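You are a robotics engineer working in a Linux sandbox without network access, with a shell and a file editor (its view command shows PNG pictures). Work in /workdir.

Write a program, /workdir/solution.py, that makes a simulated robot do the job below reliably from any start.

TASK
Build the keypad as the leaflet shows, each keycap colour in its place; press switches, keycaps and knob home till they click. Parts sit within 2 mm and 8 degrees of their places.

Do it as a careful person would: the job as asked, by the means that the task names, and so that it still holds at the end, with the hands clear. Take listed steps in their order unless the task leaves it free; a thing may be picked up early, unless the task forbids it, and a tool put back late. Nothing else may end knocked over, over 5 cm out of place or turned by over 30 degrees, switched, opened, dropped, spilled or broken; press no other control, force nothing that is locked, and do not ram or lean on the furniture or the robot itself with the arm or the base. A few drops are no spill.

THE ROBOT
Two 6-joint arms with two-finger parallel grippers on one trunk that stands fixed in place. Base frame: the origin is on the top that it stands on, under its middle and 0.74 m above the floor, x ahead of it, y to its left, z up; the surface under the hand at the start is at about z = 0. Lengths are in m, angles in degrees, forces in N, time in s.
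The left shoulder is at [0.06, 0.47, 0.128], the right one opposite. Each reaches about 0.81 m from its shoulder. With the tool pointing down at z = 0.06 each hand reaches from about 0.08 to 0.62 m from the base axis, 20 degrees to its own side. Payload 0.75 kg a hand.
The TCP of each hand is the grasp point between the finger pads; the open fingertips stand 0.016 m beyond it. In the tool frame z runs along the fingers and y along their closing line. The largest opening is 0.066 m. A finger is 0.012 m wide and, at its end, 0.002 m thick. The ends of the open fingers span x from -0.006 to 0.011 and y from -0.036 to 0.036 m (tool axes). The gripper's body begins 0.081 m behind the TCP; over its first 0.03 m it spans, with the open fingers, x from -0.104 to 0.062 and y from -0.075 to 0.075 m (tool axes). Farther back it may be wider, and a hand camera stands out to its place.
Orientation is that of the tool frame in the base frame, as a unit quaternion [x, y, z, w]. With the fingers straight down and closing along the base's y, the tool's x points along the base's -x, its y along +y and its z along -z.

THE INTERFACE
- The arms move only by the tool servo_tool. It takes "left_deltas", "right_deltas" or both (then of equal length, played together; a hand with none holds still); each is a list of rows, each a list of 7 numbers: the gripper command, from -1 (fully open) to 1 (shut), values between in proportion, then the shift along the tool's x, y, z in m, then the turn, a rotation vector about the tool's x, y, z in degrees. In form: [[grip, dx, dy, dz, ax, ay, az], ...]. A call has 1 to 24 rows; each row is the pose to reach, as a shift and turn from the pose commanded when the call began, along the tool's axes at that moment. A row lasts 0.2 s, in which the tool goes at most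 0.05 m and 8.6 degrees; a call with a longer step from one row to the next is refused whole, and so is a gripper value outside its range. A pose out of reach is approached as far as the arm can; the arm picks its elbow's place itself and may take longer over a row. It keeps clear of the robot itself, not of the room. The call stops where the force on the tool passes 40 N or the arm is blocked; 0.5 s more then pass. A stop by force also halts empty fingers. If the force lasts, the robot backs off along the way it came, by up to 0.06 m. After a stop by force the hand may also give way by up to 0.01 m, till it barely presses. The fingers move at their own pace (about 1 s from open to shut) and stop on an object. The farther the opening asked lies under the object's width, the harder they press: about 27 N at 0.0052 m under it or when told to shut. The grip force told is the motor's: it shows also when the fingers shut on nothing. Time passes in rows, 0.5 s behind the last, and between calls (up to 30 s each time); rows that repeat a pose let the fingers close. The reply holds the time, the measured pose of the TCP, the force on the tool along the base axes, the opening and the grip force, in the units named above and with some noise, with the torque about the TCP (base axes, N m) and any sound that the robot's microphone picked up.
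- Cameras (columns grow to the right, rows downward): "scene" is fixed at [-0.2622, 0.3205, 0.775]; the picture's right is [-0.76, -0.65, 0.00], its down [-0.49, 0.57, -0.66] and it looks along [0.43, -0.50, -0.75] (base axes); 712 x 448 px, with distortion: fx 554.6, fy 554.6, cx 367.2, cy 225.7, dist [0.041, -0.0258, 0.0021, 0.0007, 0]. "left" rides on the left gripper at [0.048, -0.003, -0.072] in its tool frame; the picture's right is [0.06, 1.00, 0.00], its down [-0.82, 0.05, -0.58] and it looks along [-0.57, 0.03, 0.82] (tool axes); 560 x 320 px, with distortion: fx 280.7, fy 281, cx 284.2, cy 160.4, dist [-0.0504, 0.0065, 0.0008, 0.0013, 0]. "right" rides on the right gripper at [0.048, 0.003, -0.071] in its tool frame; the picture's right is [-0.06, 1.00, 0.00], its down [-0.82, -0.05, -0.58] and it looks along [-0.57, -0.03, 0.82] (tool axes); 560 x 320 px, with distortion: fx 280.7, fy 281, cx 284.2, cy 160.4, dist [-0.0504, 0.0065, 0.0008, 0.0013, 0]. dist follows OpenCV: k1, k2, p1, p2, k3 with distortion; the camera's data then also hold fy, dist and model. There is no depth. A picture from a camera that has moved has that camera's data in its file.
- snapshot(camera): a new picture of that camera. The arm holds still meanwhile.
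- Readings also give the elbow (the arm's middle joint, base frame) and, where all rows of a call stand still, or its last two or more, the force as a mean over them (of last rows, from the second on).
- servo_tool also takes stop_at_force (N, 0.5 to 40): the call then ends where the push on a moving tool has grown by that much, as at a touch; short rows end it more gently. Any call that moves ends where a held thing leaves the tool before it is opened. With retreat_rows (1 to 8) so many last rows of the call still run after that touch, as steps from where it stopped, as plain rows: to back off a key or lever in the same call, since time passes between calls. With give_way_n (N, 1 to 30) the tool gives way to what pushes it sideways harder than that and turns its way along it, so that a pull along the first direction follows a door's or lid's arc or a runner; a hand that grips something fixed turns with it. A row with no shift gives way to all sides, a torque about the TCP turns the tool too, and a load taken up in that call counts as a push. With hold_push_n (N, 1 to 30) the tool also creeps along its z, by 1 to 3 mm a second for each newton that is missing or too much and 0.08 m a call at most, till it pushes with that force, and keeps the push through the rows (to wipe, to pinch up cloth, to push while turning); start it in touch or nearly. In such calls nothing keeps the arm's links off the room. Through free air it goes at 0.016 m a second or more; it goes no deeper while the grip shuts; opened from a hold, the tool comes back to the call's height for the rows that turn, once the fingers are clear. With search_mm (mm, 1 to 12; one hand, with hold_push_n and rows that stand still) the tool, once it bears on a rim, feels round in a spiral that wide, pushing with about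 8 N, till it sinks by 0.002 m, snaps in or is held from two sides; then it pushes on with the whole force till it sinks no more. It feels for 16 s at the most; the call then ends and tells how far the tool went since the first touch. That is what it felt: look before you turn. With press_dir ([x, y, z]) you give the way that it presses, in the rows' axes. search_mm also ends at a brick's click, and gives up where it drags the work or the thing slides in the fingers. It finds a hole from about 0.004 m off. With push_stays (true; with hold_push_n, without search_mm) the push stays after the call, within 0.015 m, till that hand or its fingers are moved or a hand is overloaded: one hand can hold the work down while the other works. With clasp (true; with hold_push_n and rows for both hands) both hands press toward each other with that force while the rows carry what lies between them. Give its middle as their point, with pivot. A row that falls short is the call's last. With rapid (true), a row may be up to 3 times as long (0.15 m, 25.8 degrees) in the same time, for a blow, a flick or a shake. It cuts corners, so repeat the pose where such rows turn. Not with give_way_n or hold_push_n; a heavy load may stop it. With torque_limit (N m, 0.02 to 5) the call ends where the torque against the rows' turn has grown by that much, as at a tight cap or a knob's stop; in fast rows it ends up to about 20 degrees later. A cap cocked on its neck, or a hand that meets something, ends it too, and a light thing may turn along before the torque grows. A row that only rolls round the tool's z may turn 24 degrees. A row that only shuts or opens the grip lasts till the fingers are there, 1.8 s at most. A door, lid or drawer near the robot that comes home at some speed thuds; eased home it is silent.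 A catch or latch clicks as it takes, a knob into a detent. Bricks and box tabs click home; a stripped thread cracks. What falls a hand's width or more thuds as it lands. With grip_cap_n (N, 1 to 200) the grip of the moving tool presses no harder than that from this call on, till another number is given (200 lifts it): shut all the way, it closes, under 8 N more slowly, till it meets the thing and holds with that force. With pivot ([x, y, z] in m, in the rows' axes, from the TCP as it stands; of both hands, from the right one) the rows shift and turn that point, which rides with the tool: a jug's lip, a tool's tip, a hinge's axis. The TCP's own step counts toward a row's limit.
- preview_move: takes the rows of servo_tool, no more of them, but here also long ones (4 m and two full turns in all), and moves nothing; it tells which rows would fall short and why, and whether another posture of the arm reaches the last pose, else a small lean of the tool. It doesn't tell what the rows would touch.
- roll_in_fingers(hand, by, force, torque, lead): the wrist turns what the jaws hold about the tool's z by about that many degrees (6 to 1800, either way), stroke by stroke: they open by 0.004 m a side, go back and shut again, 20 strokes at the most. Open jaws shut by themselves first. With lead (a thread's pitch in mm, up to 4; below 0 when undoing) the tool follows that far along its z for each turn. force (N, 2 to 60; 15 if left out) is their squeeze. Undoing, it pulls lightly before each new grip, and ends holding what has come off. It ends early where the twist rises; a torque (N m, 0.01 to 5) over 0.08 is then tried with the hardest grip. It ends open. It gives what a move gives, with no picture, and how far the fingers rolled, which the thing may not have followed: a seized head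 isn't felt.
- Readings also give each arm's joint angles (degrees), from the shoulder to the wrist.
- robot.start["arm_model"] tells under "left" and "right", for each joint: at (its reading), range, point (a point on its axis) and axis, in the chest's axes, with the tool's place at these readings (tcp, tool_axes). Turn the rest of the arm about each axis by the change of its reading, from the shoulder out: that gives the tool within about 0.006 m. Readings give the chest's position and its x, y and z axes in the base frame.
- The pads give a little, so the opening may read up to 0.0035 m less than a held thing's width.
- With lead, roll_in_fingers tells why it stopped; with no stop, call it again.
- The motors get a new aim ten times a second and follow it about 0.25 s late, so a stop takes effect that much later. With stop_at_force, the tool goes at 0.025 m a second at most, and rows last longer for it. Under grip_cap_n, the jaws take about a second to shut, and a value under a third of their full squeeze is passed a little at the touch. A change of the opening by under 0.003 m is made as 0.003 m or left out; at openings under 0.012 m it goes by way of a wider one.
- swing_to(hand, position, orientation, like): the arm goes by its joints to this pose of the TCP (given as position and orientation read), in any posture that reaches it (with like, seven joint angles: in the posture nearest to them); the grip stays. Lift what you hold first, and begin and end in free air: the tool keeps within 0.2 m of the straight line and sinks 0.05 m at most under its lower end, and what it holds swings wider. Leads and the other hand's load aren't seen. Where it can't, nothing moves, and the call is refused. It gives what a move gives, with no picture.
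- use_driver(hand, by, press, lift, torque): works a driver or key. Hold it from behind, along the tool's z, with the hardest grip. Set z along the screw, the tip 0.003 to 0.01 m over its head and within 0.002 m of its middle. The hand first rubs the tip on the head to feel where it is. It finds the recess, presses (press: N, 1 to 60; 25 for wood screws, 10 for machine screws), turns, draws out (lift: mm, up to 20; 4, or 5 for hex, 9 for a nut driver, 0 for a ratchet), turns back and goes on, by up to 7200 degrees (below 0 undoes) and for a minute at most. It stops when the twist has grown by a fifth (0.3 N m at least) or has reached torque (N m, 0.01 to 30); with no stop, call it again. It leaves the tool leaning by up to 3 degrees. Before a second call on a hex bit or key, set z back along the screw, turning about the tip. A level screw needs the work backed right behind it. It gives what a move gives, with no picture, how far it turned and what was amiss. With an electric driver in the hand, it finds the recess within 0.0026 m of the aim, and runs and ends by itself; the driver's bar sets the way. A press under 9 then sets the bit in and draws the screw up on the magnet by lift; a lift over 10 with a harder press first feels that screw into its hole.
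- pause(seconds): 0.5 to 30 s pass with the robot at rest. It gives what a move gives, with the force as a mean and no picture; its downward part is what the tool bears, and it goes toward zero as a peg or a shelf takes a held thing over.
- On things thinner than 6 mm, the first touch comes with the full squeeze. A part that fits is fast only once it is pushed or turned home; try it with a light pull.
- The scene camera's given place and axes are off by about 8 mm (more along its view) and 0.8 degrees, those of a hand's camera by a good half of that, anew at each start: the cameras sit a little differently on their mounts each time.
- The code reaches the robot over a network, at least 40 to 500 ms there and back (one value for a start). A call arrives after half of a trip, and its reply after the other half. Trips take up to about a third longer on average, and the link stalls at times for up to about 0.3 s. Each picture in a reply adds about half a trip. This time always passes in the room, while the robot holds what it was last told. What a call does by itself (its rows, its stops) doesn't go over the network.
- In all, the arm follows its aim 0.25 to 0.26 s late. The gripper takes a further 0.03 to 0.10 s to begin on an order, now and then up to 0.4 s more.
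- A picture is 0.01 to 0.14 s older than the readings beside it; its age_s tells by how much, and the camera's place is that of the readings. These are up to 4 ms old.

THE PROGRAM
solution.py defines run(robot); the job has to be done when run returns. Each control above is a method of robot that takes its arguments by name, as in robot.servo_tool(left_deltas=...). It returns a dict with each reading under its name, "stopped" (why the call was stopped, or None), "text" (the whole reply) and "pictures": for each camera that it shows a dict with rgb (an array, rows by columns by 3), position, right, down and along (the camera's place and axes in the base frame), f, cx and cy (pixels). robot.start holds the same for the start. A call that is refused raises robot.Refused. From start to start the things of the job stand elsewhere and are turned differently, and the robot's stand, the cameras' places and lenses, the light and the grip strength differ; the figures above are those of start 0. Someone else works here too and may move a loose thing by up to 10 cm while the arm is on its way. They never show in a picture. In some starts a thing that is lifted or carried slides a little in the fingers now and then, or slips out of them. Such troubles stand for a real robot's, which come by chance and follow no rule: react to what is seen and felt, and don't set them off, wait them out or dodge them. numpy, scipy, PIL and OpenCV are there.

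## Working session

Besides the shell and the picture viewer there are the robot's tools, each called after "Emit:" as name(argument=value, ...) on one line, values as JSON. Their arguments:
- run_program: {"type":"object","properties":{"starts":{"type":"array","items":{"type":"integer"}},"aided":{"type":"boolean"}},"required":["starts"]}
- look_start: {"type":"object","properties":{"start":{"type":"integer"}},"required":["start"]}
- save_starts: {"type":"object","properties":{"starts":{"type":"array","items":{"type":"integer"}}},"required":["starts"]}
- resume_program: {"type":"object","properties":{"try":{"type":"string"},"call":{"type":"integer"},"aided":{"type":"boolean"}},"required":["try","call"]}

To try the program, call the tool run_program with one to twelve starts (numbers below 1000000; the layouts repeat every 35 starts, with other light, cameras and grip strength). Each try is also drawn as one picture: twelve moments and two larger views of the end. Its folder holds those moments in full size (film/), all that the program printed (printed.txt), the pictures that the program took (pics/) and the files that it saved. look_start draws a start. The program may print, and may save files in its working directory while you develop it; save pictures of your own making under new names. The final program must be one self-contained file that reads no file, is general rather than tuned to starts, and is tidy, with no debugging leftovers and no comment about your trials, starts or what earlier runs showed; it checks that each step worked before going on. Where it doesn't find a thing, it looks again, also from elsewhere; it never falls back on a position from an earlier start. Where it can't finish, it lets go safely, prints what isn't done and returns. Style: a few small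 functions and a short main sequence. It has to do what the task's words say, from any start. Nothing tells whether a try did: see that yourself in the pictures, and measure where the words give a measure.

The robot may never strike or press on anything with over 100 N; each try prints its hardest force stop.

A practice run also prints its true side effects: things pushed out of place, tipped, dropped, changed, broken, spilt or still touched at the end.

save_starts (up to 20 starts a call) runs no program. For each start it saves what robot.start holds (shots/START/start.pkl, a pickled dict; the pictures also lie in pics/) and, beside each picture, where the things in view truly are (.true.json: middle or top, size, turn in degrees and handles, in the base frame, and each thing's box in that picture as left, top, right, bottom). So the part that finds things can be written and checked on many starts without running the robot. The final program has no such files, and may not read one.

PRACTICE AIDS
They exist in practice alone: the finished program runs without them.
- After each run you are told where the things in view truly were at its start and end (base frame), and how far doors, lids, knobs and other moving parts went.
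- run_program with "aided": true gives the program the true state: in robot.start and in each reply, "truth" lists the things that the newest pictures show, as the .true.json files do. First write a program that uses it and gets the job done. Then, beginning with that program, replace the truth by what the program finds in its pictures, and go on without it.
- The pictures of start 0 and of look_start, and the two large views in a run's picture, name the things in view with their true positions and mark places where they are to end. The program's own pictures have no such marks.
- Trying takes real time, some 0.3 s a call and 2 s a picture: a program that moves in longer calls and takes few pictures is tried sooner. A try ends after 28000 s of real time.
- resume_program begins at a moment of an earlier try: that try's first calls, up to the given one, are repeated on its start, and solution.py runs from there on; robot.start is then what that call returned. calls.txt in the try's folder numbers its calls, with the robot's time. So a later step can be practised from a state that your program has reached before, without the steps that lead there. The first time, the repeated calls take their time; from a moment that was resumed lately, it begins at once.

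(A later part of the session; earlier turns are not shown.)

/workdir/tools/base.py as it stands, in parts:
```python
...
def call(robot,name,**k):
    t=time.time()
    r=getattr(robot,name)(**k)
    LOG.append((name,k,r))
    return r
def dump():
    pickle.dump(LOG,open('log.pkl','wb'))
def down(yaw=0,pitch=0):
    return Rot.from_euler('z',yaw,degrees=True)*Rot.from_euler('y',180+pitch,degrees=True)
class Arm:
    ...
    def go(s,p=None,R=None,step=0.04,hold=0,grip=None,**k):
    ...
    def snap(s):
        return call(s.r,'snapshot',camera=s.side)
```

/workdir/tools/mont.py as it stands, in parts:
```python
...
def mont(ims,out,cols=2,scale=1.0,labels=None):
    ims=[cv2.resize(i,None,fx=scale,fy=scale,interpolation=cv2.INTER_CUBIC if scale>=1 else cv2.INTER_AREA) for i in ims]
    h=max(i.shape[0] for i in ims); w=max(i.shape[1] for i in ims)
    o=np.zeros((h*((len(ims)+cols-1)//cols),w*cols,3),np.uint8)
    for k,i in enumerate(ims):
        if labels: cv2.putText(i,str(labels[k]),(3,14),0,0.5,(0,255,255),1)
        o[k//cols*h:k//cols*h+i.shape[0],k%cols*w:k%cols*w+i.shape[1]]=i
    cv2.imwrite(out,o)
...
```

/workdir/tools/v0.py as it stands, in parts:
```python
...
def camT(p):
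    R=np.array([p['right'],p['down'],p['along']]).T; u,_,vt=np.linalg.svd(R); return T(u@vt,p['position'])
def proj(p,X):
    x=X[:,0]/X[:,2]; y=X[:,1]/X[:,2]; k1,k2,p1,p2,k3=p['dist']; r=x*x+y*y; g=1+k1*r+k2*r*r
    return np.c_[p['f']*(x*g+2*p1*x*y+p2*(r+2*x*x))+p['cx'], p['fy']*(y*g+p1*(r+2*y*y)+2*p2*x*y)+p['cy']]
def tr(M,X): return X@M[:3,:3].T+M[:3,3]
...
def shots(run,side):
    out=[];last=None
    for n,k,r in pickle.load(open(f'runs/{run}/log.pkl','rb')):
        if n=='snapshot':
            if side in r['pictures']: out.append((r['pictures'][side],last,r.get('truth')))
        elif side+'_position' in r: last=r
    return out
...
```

```bash
cd /workdir; cat tools/base.py > solution.py; cat >> solution.py <<'E'
def run(robot):
    a=Arm(robot,'right')
    TR={}
    def swing(p,R):
        try:
            r=call(robot,'swing_to',hand='right',position=[float(v) for v in p],orientation=[float(v) for v in R.as_quat()])
        except robot.Refused as e:
            print('refused',e); return
        a.p=np.array(p,float);a.R=R
        mp=np.array(r['right_position']); mR=Rot.from_quat(r['right_orientation'])
        print('swing t',r['time_s'],'err',((mp-a.p)*1000).round(1),'rot',(mR*a.R.inv()).as_rotvec(degrees=True).round(2),r['stopped'],[l for l in r['text'].split('\n') if not l.startswith(('left_','right_','chest','time'))])
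    def things(r): return r['truth']
    swing([0.25,-0.3,0.2],down(0,30)); a.snap()
    a.go(hold=5); a.snap()
    swing([0.25,-0.1,0.2],down(30,30)); r=a.snap()
    a.go(hold=5)
    r=call(robot,'preview_move',right_deltas=[[-1,0.1,0,0,0,0,0],[-1,0.2,0.1,0,0,0,0],[-1,-0.3,0.3,0,0,0,0]]); print(r)
    r=call(robot,'preview_move',right_deltas=[[-1,0.01,0,0,0,0,0]]); print(r)
    swing([0.22,-0.3,0.12],down(0,20))
    for g in (-1,-0.6,-0.2,0.1,0.3,0.45,0.6,0.8,1,-1):
        a.go(grip=g,hold=2); a.snap()
    a.go([0.25,-0.2,0.15]); r=call(robot,'snapshot',camera='scene')
    th=r['truth']
    case=[t for t in th if t['name']=='keypad case'][0]; c=np.array([*case['centre'][:2],0])
    for yaw,pitch,h in [(0,0,.06),(0,20,.1),(0,35,.16),(45,20,.08),(90,0,.06),(90,30,.12),(90,0,.1),(0,0,.1),(-45,10,.07),(-90,0,.06),(-90,25,.1),(0,-20,.07)]:
        R=down(yaw,pitch)
        d=R.apply([-0.3,0,0.95]); p=c+[0,0,.02]-d*(h-.02)/(-d[2])
        swing(p+[0,0,.04],R); a.go(p,hold=2); a.snap()
    swing([0.25,-0.2,0.15],down(0))
    for name,near in (('key switch',(0.35,-0.25)),('yellow keycap',(0,0)),('volume knob',(0,0)),('purple keycap',(0,0))):
        t=min([t for t in th if t['name']==name],key=lambda t:np.hypot(*(np.array(t['centre'][:2])-near))); c=np.array([*t['centre'][:2],0]); print(t)
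        y0=(t['yaw']+45)%90-45
        for yaw,pitch,h,back in [(y0,0,.04,0),(y0,25,.04,0),(y0,-25,.04,0),(y0,-35,.035,0.01),(y0+45,-25,.04,0),(y0+45,10,.04,0)]:
            R=down(yaw,pitch); p=c+[0,0,h]+down(yaw).apply([back,0,0])
            swing(p+[0,0,.06],R); a.go(p,hold=2); a.snap(); a.go(p+[0,0,.07])
    dump()
E
```

```text
(no output)
```

Emit:
run_program(starts=[2], aided=true)

```text
start 2: the program ran to its end; ended at 154 s after 165 calls; force stops 0; side effects: none; picture: runs/006_start2/film.png
truly, at the start (base frame, m): keypad case middle [0.276, -0.111, 0.016], turned -88.0 degrees; key switch middle [0.323, 0.001, 0.008], turned -95.0 degrees; red keycap middle [0.387, -0.133, 0.005], turned 122.0 degrees; key switch middle [0.37, -0.205, 0.008], turned 22.0 degrees; yellow keycap middle [0.213, -0.337, 0.005], turned -46.0 degrees; key switch middle [0.087, 0.009, 0.008], turned -48.0 degrees; green keycap middle [0.253, -0.015, 0.005], turned -22.0 degrees; key switch middle [0.135, -0.169, 0.008], turned 110.0 degrees; blue keycap middle [0.153, -0.107, 0.005], turned 126.0 degrees; key switch middle [0.396, -0.246, 0.008], turned 32.0 degrees; white keycap middle [0.402, -0.321, 0.005], turned 32.0 degrees; key switch middle [0.365, -0.065, 0.008], turned -38.0 degrees; purple keycap middle [0.16, -0.228, 0.005], turned -74.0 degrees; volume knob middle [0.23, 0.031, 0.008], turned 162.0 degrees; gold cover plate middle [0.373, 0.51, 0.014], turned -88.0 degrees; cover rest middle [0.373, 0.51, 0.006], turned -90.0 degrees
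truly, at the end (base frame, m): keypad case middle [0.276, -0.111, 0.016], turned -88.0 degrees; key switch middle [0.323, 0.001, 0.008], turned -95.0 degrees; red keycap middle [0.387, -0.133, 0.005], turned 122.0 degrees; key switch middle [0.37, -0.205, 0.008], turned 22.0 degrees; key switch middle [0.087, 0.009, 0.008], turned -48.0 degrees; green keycap middle [0.253, -0.015, 0.005], turned -22.0 degrees; key switch middle [0.135, -0.169, 0.008], turned 110.0 degrees; blue keycap middle [0.153, -0.107, 0.005], turned 126.0 degrees; key switch middle [0.396, -0.246, 0.008], turned 32.0 degrees; white keycap middle [0.402, -0.321, 0.005], turned 32.0 degrees; key switch middle [0.365, -0.065, 0.008], turned -38.0 degrees; purple keycap middle [0.16, -0.228, 0.005], turned -74.0 degrees; volume knob middle [0.23, 0.031, 0.008], turned 162.0 degrees; gold cover plate middle [0.373, 0.51, 0.014], turned -88.0 degrees; cover rest middle [0.373, 0.51, 0.006], turned -90.0 degrees; clock leaflet middle [0.567, 0.51, 0.133], turned -90.0 degrees
 'yaw': -74.0, 'tilt': 0, 'foot_top_z': [0.0, 0.01]}
swing t 134.6 err [-1.6 -0.1 -6.3] rot [-1.63  0.93  0.21] None ['hardest press of base, trunk or arm so far: 88 N', 'stops so far: 2']
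t 135.9 cmd [ 0.16  -0.228  0.04 ] err [-1.1 -0.2  2.8] rot [-0.26  0.2   0.1 ] F [-0.5, -0.1, 5.9] w 0.0659 0.1 None []
t 137.3 cmd [ 0.16  -0.228  0.11 ] err [ -2.2  -2.  -10.6] rot [-1.88  1.01 -0.02] F [1.3, 0.3, -8.3] w 0.0659 0.0 None []
swing t 138.4 err [-1.8 -2.9 -2.7] rot [-0.24 -0.42  0.2 ] None ['hardest press of base, trunk or arm so far: 88 N', 'stops so far: 2']
t 139.8 cmd [ 0.16  -0.228  0.04 ] err [-1.1  0.5 -0.5] rot [ 0.05 -0.26  0.02] F [0.7, 1.6, 5.8] w 0.0659 0.1 None []
t 140.9 cmd [ 0.16  -0.228  0.11 ] err [ -3.7  -4.8 -11.7] rot [-1.39  0.97  0.18] F [-1.4, 1.1, -7.1] w 0.0659 0.1 None []
refused it found no way there; nothing moved
t 142.4 cmd [ 0.16  -0.228  0.04 ] err [-0.5 -1.2  0.6] rot [ 0.05 -0.26  0.02] F [1.2, 1.3, 5.9] w 0.0659 0.1 None []
t 143.5 cmd [ 0.16  -0.228  0.11 ] err [-2.4 -3.4 -9.5] rot [-1.39  0.97  0.18] F [-0.7, 1.1, -6.7] w 0.0659 0.0 None []
refused it found no way there; nothing moved
t 145.0 cmd [ 0.1504 -0.2308  0.035 ] err [ 1.3 -0.8  1.2] rot [-0.   -0.04 -0.1 ] F [2.3, 1.4, 5.3] w 0.0659 0.1 None []
t 146.1 cmd [ 0.1504 -0.2308  0.105 ] err [ -2.8  -3.2 -12.5] rot [-1.58  1.17 -0.02] F [-0.1, 0.6, -7.9] w 0.0659 0.0 None []
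swing t 147.9 err [  2.4  -7.8 -14.5] rot [-7.29  6.85 -7.61] stopped (right hand): the arm was blocked (upper arm on something outside); the commanded pose is now the measured one ['the right upper arm leant on something, up to 60 N', 'hardest press of base, trunk or arm so far: 88 N', 'stops so far: 3', 'stopped (right hand): the arm was blocked (upper arm on something outside); the commanded pose is now the measured one']
t 149.3 cmd [ 0.16  -0.228  0.04 ] err [ -4.  -11.4  -4.6] rot [-6.26  6.8  -7.82] F [1.7, -0.5, 7.5] w 0.0659 0.0 None []
t 150.4 cmd [ 0.16  -0.228  0.11 ] err [  0.1  -6.9 -20.5] rot [-7.86  7.2  -7.77] F [-0.9, 3.8, -9.1] w 0.0659 0.1 None []
swing t 151.7 err [-1.4 -2.9 -2.7] rot [-0.33 -0.07 -0.02] None ['the right upper arm leant on something, up to 16 N', 'hardest press of base, trunk or arm so far: 88 N', 'stops so far: 3']
t 153.1 cmd [ 0.16  -0.228  0.04 ] err [ 0.1 -0.1 -2.3] rot [-0.2   0.13 -0.2 ] F [0.5, 1.5, 6.2] w 0.0659 0.2 None []
t 154.2 cmd [ 0.16  -0.228  0.11 ] err [ -1.3  -2.  -14.4] rot [-1.84  0.91  0.03] F [-1.4, 1.2, -7.5] w 0.0659 0.1 None []
```

```bash
cd /workdir; grep -v '^t ' runs/006_start2/printed.txt | cut -c1-700 | head -70; head -8 runs/006_start2/printed.txt | cut -c1-200
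```

```text
swing t 1.2 err [ 1.2 -2.1  1.4] rot [ 0.14 -0.57  0.08] None []
swing t 5.0 err [ 1.5 -1.7 -5.2] rot [-0.5   0.44 -0.51] None []
{'stopped': None, 'text': "right hand would fall short: row 2, 3 (row 2: the arm would meet the robot's body; short by 0.021 m and 0.0 degrees; no clear posture reaches the last pose from here)", 'right hand would fall short': "row 2, 3 (row 2: the arm would meet the robot's body; short by 0.021 m and 0.0 degrees; no clear posture reaches the last pose from here)", 'truth': [{'name': 'keypad case', 'centre': [0.276, -0.111, 0.016], 'size': [0.132, 0.078, 0.032], 'yaw': -88.0, 'tilt': 0, 'foot_top_z': [0.0, 0.032]}, {'name': 'key switch', 'centre': [0.323, 0.001, 0.008], 'size': [0.016, 0.016, 0.015], 'yaw': -95.0, 'tilt': 0, 'foot_top_z': [0.0, 0.015]}, {'name': 'red keycap', 'centre': [0.38
{'stopped': None, 'text': 'every row is in reach', 'every row is in reach': '', 'truth': [{'name': 'keypad case', 'centre': [0.276, -0.111, 0.016], 'size': [0.132, 0.078, 0.032], 'yaw': -88.0, 'tilt': 0, 'foot_top_z': [0.0, 0.032]}, {'name': 'key switch', 'centre': [0.323, 0.001, 0.008], 'size': [0.016, 0.016, 0.015], 'yaw': -95.0, 'tilt': 0, 'foot_top_z': [0.0, 0.015]}, {'name': 'red keycap', 'centre': [0.387, -0.133, 0.005], 'size': [0.018, 0.018, 0.01], 'yaw': 122.0, 'tilt': 0, 'foot_top_z': [0.0, 0.01]}, {'name': 'key switch', 'centre': [0.37, -0.205, 0.008], 'size': [0.016, 0.016, 0.015], 'yaw': 22.0, 'tilt': 0, 'foot_top_z': [0.0, 0.015]}, {'name': 'yellow keycap', 'centre': [0.213, -0
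swing t 9.2 err [-0.4  0.7 -5.3] rot [-1.09  1.56  0.42] None []
swing t 27.4 err [-2.2 -5.3 -4.6] rot [-1.15  0.92 -0.34] None []
swing t 30.3 err [-2.4 -2.  -5.5] rot [-0.85  0.15 -0.2 ] None []
swing t 33.3 err [-1.2 -0.2 -5.6] rot [-0.66  0.38  0.21] None []
swing t 36.1 err [  0.6  -1.  -18.2] rot [-2.15  1.66 -0.7 ] None []
swing t 38.7 err [  0.   -1.9 -15.5] rot [-2.19  1.22 -0.49] None []
swing t 42.1 err [-0.1 -1.7 -5.2] rot [-0.33  0.65 -0.09] None []
swing t 45.1 err [ -0.9   0.1 -14.7] rot [-2.11  1.13 -0.16] None []
swing t 48.8 err [ 0.4 -2.7 -9. ] rot [-1.26  0.69  0.11] None []
swing t 51.5 err [-2.6 -2.4 -5.1] rot [-0.97  0.07  0.48] None []
swing t 54.6 err [-0.8 -2.8 -4.6] rot [-0.49  0.32  0.16] None []
swing t 57.5 err [ -0.9  -0.1 -14. ] rot [-1.92  1.22  0.1 ] None []
swing t 60.7 err [-0.8 -3.3 -4.8] rot [-0.62  0.55 -0.46] None []
swing t 63.5 err [ -0.6   0.5 -12.4] rot [-1.72  0.8  -0.  ] None []
{'name': 'key switch', 'centre': [0.396, -0.246, 0.008], 'size': [0.016, 0.016, 0.015], 'yaw': 32.0, 'tilt': 0, 'foot_top_z': [0.0, 0.015]}
swing t 64.9 err [-5.3 -1.3 -4.6] rot [-0.61  0.9   0.05] None []
swing t 68.8 err [-2.5 -0.6 -4.4] rot [-0.17  0.22  0.27] None []
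swing t 73.4 err [ -0.9  -1.6 -13.9] rot [-1.31  1.96 -0.29] None []
swing t 77.1 err [ -1.5  -1.2 -11.9] rot [-1.21  1.89  0.18] None []
swing t 81.3 err [-4.1 -1.3 -5. ] rot [-0.53  0.52  0.04] None []
swing t 85.3 err [-2.3 -2.3 -4.7] rot [ 0.03  0.72 -0.19] None []
{'name': 'yellow keycap', 'centre': [0.213, -0.337, 0.005], 'size': [0.018, 0.018, 0.01], 'yaw': -46.0, 'tilt': 0, 'foot_top_z': [0.0, 0.01]}
swing t 89.6 err [ 0.4 -1.1 -3. ] rot [-0.88  1.25  0.2 ] None []
swing t 93.3 err [-2.4 -1.6 -2.6] rot [-0.17  0.1  -0.06] None []
swing t 97.4 err [ -4.7  -3.9 -10.1] rot [-16.47  18.31   0.51] stopped (right hand): the arm was blocked (upper arm on something outside); the commanded pose is now the measured one ['the right upper arm leant on something, up to 92 N', 'hardest press of base, trunk or arm so far: 88 N', 'stops so far: 1', 'stopped (right hand): the arm was blocked (upper arm on something outside); the commanded pose is now the measured one']
swing t 100.9 err [ 5.3  4.8 -0.6] rot [-22.73  25.51   0.76] stopped (right hand): the arm was blocked (upper arm on something outside); the commanded pose is now the measured one ['the right upper arm leant on something, up to 32 N', 'hardest press of base, trunk or arm so far: 88 N', 'stops so far: 2', 'stopped (right hand): the arm was blocked (upper arm on something outside); the commanded pose is now the measured one']
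swing t 105.2 err [-1.5 -0.6 -3.5] rot [-0.57  1.12  0.09] None ['hardest press of base, trunk or arm so far: 88 N', 'stops so far: 2']
swing t 109.2 err [-2.3 -2.1 -3.3] rot [-0.06  0.39 -0.09] None ['hardest press of base, trunk or arm so far: 88 N', 'stops so far: 2']
{'name': 'volume knob', 'centre': [0.23, 0.031, 0.008], 'size': [0.026, 0.026, 0.016], 'yaw': 162.0, 'tilt': 0, 'foot_top_z': [0.0, 0.016]}
swing t 114.1 err [ 0.6 -2.9 -6.8] rot [-0.87  0.37  0.05] None ['hardest press of base, trunk or arm so far: 88 N', 'stops so far: 2']
swing t 117.9 err [-0.3 -0.1 -3.1] rot [-0.43 -0.63  0.05] None ['hardest press of base, trunk or arm so far: 88 N', 'stops so far: 2']
refused it found no way there; nothing moved
refused it found no way there; nothing moved
refused it found no way there; nothing moved
swing t 129.5 err [ 0.2 -2.2 -6.7] rot [-0.91  0.39 -0.35] None ['hardest press of base, trunk or arm so far: 88 N', 'stops so far: 2']
{'name': 'purple keycap', 'centre': [0.16, -0.228, 0.005], 'size': [0.018, 0.018, 0.01], 'yaw': -74.0, 'tilt': 0, 'foot_top_z': [0.0, 0.01]}
swing t 134.6 err [-1.6 -0.1 -6.3] rot [-1.63  0.93  0.21] None ['hardest press of base, trunk or arm so far: 88 N', 'stops so far: 2']
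swing t 138.4 err [-1.8 -2.9 -2.7] rot [-0.24 -0.42  0.2 ] None ['hardest press of base, trunk or arm so far: 88 N', 'stops so far: 2']
refused it found no way there; nothing moved
refused it found no way there; nothing moved
swing t 147.9 err [  2.4  -7.8 -14.5] rot [-7.29  6.85 -7.61] stopped (right hand): the arm was blocked (upper arm on something outside); the commanded pose is now the measured one ['the right upper arm leant on something, up to 60 N', 'hardest press of base, trunk or arm so far: 88 N', 'stops so far: 3', 'stopped (right hand): the arm was blocked (upper arm on something outside); the commanded pose is now the measured one']
swing t 151.7 err [-1.4 -2.9 -2.7] rot [-0.33 -0.07 -0.02] None ['the right upper arm leant on something, up to 16 N', 'hardest press of base, trunk or arm so far: 88 N', 'stops so far: 3']
swing t 1.2 err [ 1.2 -2.1  1.4] rot [ 0.14 -0.57  0.08] None []
t 3.2 cmd [ 0.25 -0.3   0.2 ] err [ 1.  -1.1 -0.1] rot [-0.14  0.02 -0.08] F [-0.7, -1.9, 3.0] w 0.0659 0.0 None []
swing t 5.0 err [ 1.5 -1.7 -5.2] rot [-0.5   0.44 -0.51] None []
t 6.9 cmd [ 0.25 -0.1   0.2 ] err [ 1.7 -1.3 -5.2] rot [-0.47  0.45 -0.41] F [-9.1, -14.6, -5.2] w 0.0659 0.0 None []
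{'stopped': None, 'text': "right hand would fall short: row 2, 3 (row 2: the arm would meet the robot's body; short by 0.021 m and 0.0 degrees; no clear posture reaches the last pose from here)", 'rig
{'stopped': None, 'text': 'every row is in reach', 'every row is in reach': '', 'truth': [{'name': 'keypad case', 'centre': [0.276, -0.111, 0.016], 'size': [0.132, 0.078, 0.032], 'yaw': -88.0, 'tilt':
swing t 9.2 err [-0.4  0.7 -5.3] rot [-1.09  1.56  0.42] None []
t 10.4 cmd [ 0.22 -0.3   0.12] err [-0.6  0.2 -6.1] rot [-1.    1.2   0.29] F [8.8, 6.6, 0.0] w 0.0659 0.1 None []
```

View /workdir/runs/006_start2/film.png

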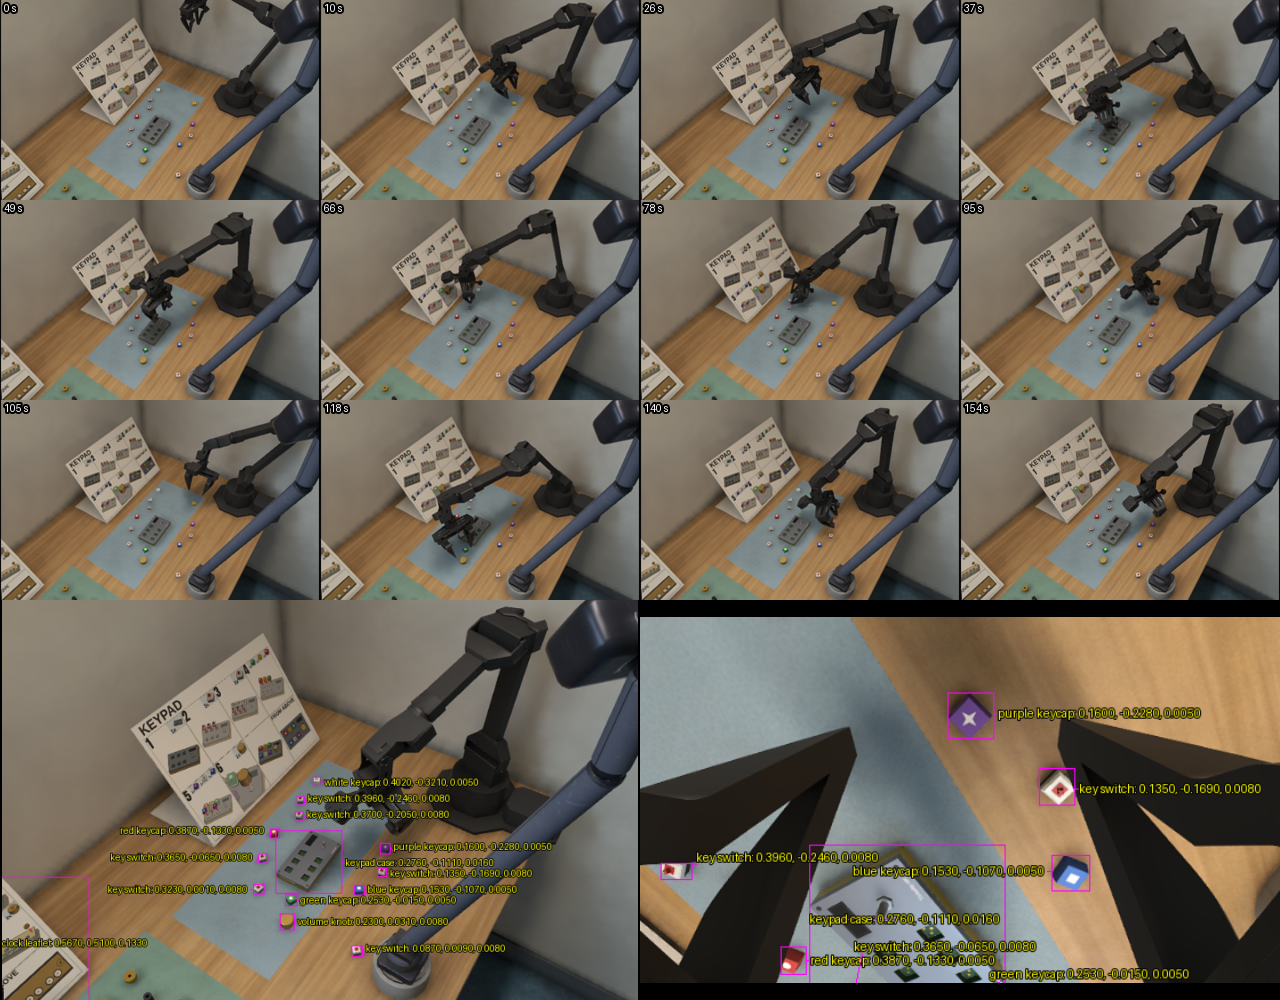

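```bash
cd /workdir; python3 - <<'E'
import pickle,sys
sys.path.insert(0,'tools')
from v0 import *; from mont import mont
L=pickle.load(open('runs/006_start2/log.pkl','rb'))
for i,(n,k,r) in enumerate(L):
    if 'right_elbow' in r and (r['right_elbow'][1]<-0.53 or 'leant' in r['text']): print(i,n,r['right_elbow'],r['right_joint angles'],'LEANT' if 'leant' in r['text'] else '')
S=shots('006_start2','right')
print(len(S))
mont([s[0]['rgb'][:,:,::-1].copy() for s in S[3:12]],'out/m.png',3,1)
ims=[]
for p,r,tt in S[25:]:
    t=min(tt,key=lambda t:np.hypot(*(np.array(t['centre'][:2])-r['right_position'][:2])))
    b=t['box']; x=int(np.clip((b[0]+b[2])/2-45,0,470)); y=int(np.clip((b[1]+b[3])/2-45,0,230))
    ims.append(p['rgb'][y:y+90,x:x+90,::-1].copy())
mont(ims,'out/m2.png',6,3)
E
```

```text
101 swing_to [0.0049, -0.5159, 0.4251] [40.1, -24.8, 0.0, 141.7, 1.1, 62.8, -4.7] LEANT
102 servo_tool [0.0121, -0.51, 0.427] [39.6, -23.0, 0.0, 151.6, 1.3, 50.2, -5.7] LEANT
105 swing_to [0.004, -0.516, 0.4251] [39.4, -25.0, 0.0, 140.9, 1.7, 63.4, -5.8] LEANT
106 servo_tool [0.0031, -0.5151, 0.4249] [38.6, -25.0, 0.0, 151.5, 1.8, 52.7, -7.1] LEANT
152 swing_to [0.0389, -0.5221, 0.4288] [68.0, -21.8, 0.0, 141.9, -3.0, 44.7, 16.9] LEANT
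153 servo_tool [0.052, -0.4921, 0.4331] [69.2, -15.7, 0.0, 149.0, -4.5, 30.7, 20.1] LEANT
155 servo_tool [0.0399, -0.5221, 0.429] [68.7, -21.8, 0.0, 140.9, -3.0, 46.7, 17.5] LEANT
156 swing_to [0.0711, -0.4439, 0.433] [66.9, -5.9, 0.0, 123.5, 0.9, 72.8, 5.5] LEANT
49Traceback (most recent call last):
  File "<stdin>", line 13, in <module>
KeyError: 'box'
```

View /workdir/out/m.png

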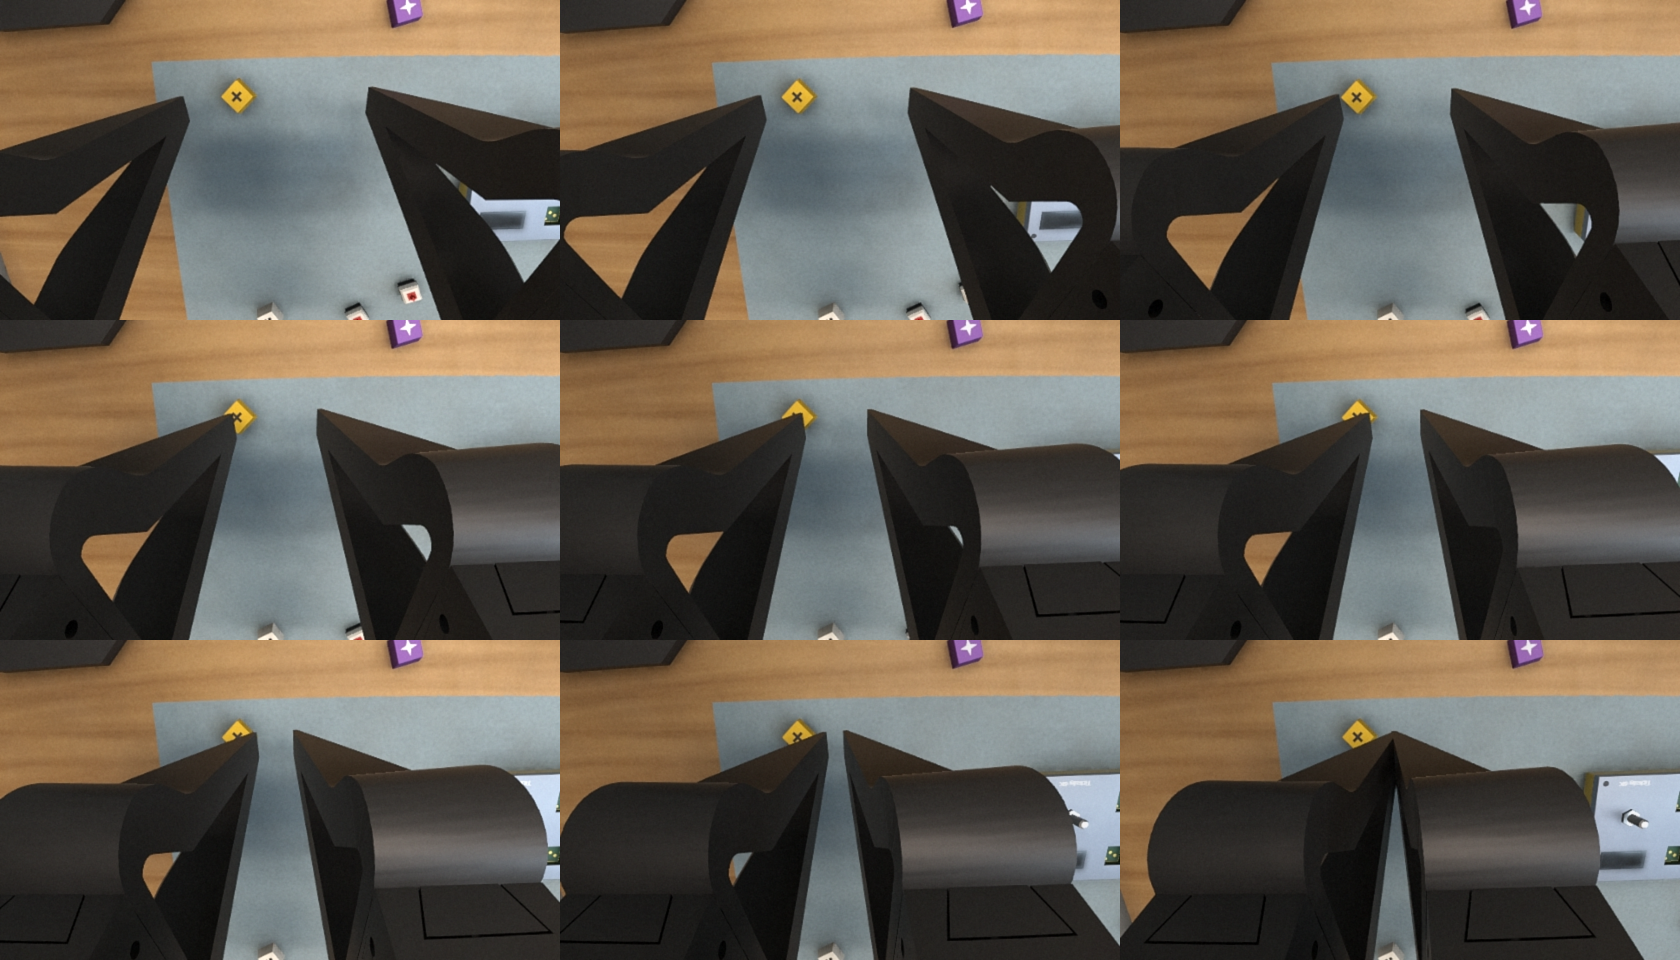

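View /workdir/out/m2.png

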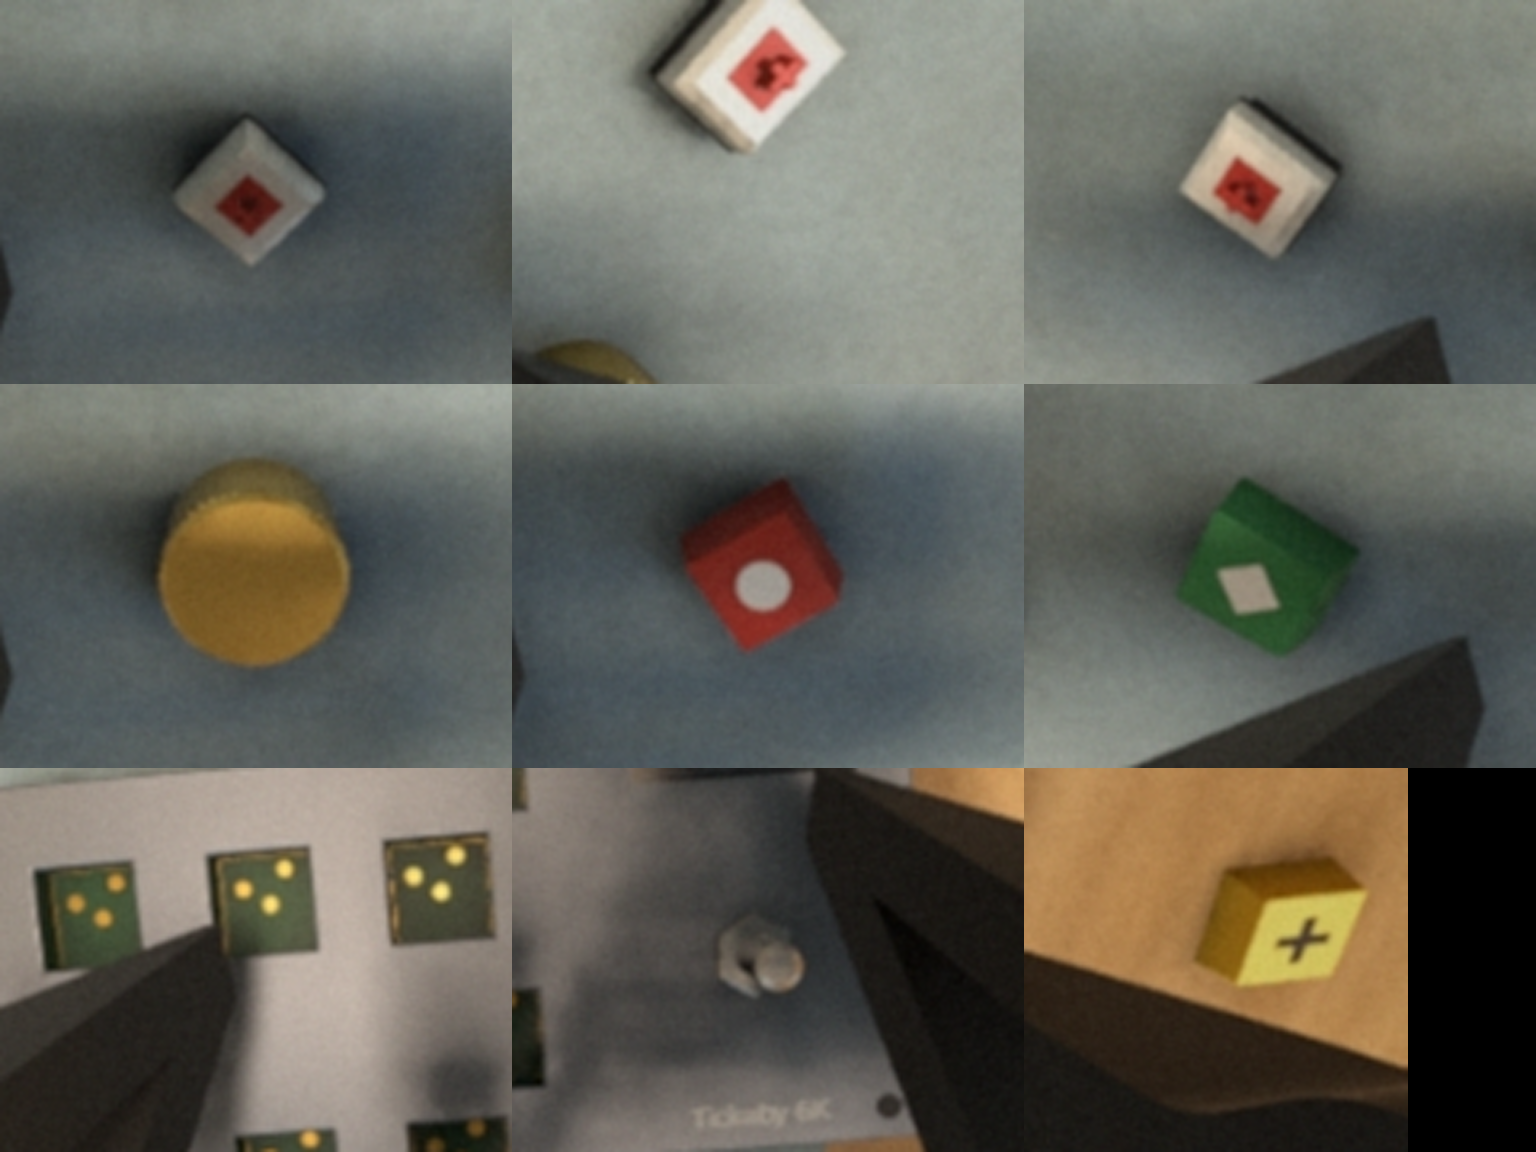

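```bash
cd /workdir; python3 - <<'E'
import pickle,sys
sys.path.insert(0,'tools')
from v0 import *; from mont import mont
S=shots('006_start2','right')
ims=[]
for p,r,tt in S[25:]:
    t=min(tt,key=lambda t:np.hypot(*(np.array(t['centre'][:2])-r['right_position'][:2])))
    u=proj(p,tr(np.linalg.inv(camT(p)),np.array([t['centre']])))[0]; x=int(np.clip(u[0]-55,0,460)); y=int(np.clip(u[1]-60,0,220))
    ims.append(p['rgb'][y:y+100,x:x+100,::-1].copy())
mont(ims,'out/m2.png',6,2.6)
a=cv2.imread('out/sheet4.png');b=cv2.imread('out/sheet5.png')
cv2.imwrite('out/m.png',cv2.resize(np.hstack([a,b]),None,fx=.62,fy=.62,interpolation=cv2.INTER_AREA))
E
```

```text
(no output)
```

View /workdir/out/m.png

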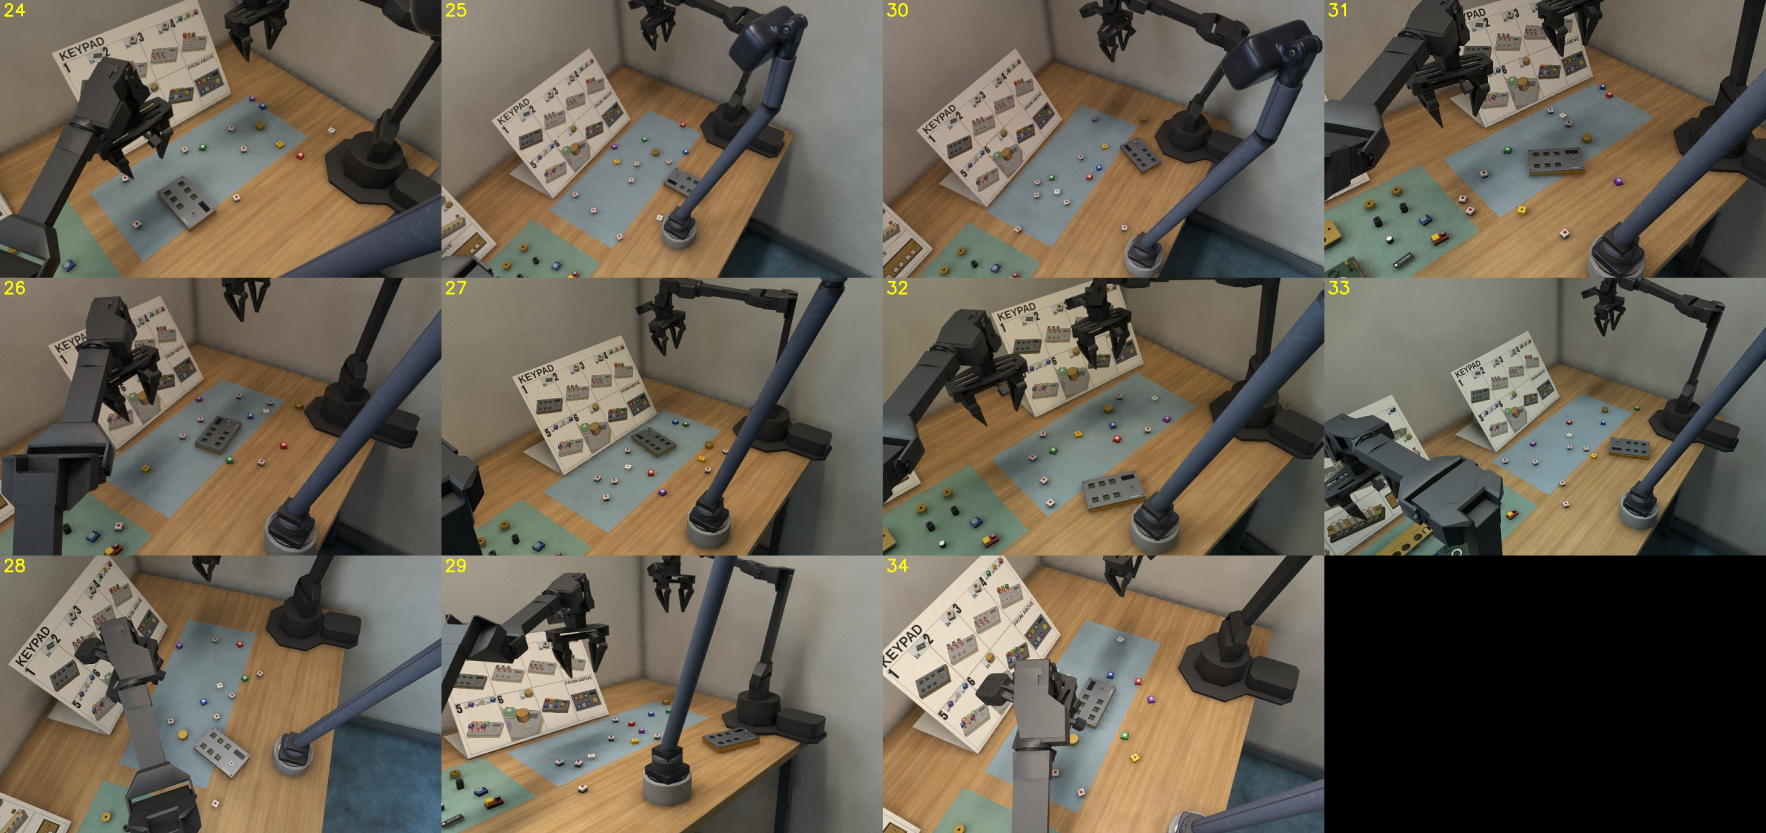

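View /workdir/out/m2.png

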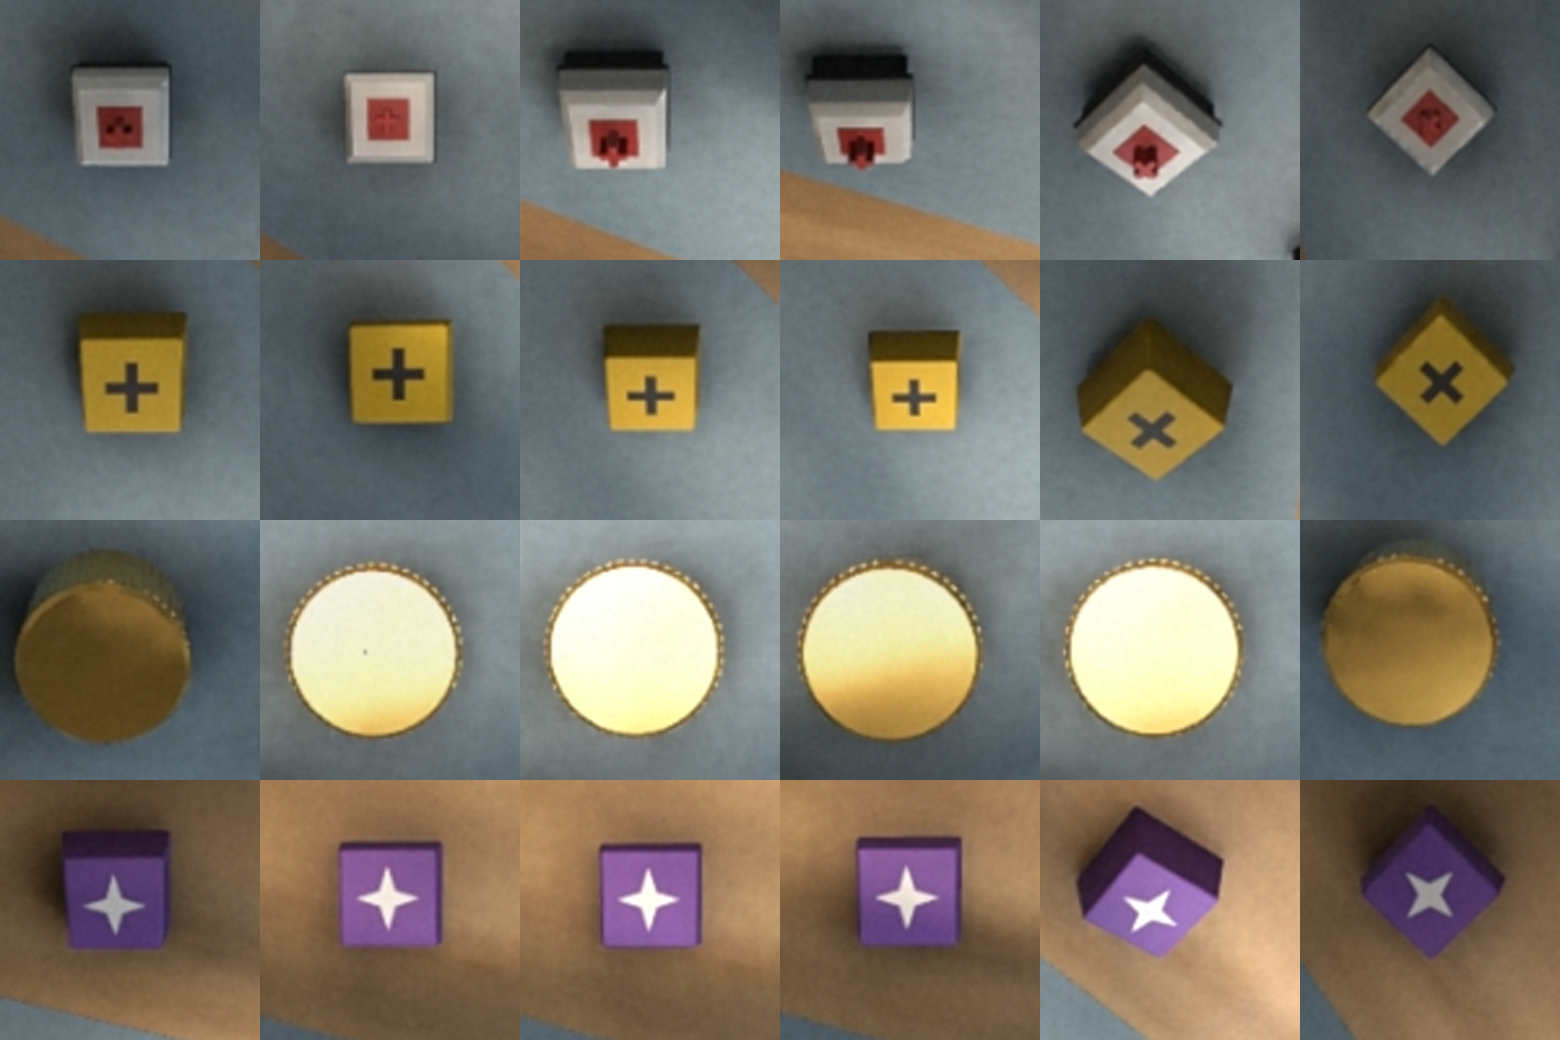

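```bash
cd /workdir; cat > tools/top.py <<'E'
import pickle,sys
sys.path.insert(0,'tools')
from v0 import *; from mont import mont
ims=[]
xs=np.arange(.8,-.2,-.004); ys=np.arange(.35,-.85,-.004)
X=np.stack([*np.meshgrid(xs,ys,indexing='ij'),np.zeros((len(xs),len(ys)))],-1).reshape(-1,3)
for s in range(35):
    p=pickle.load(open(f'shots/{s}/start.pkl','rb'))['pictures']['scene']
    u=proj(p,tr(np.linalg.inv(camT(p)),X)).reshape(len(xs),len(ys),2).astype(np.float32)
    im=cv2.remap(p['rgb'][:,:,::-1].copy(),u[...,0],u[...,1],cv2.INTER_LINEAR)
    for y in(-.55,-.6,-.65): 
        c=int((.35-y)/.004); im[::4,c]=(0,255,0)
    for x in(.4,.5): im[int((.8-x)/.004),::4]=(0,255,0)
    ims.append(im)
mont(ims,'out/m.png',6,1,list(range(35)))
E
python3 tools/top.py
```

```text
(no output)
```

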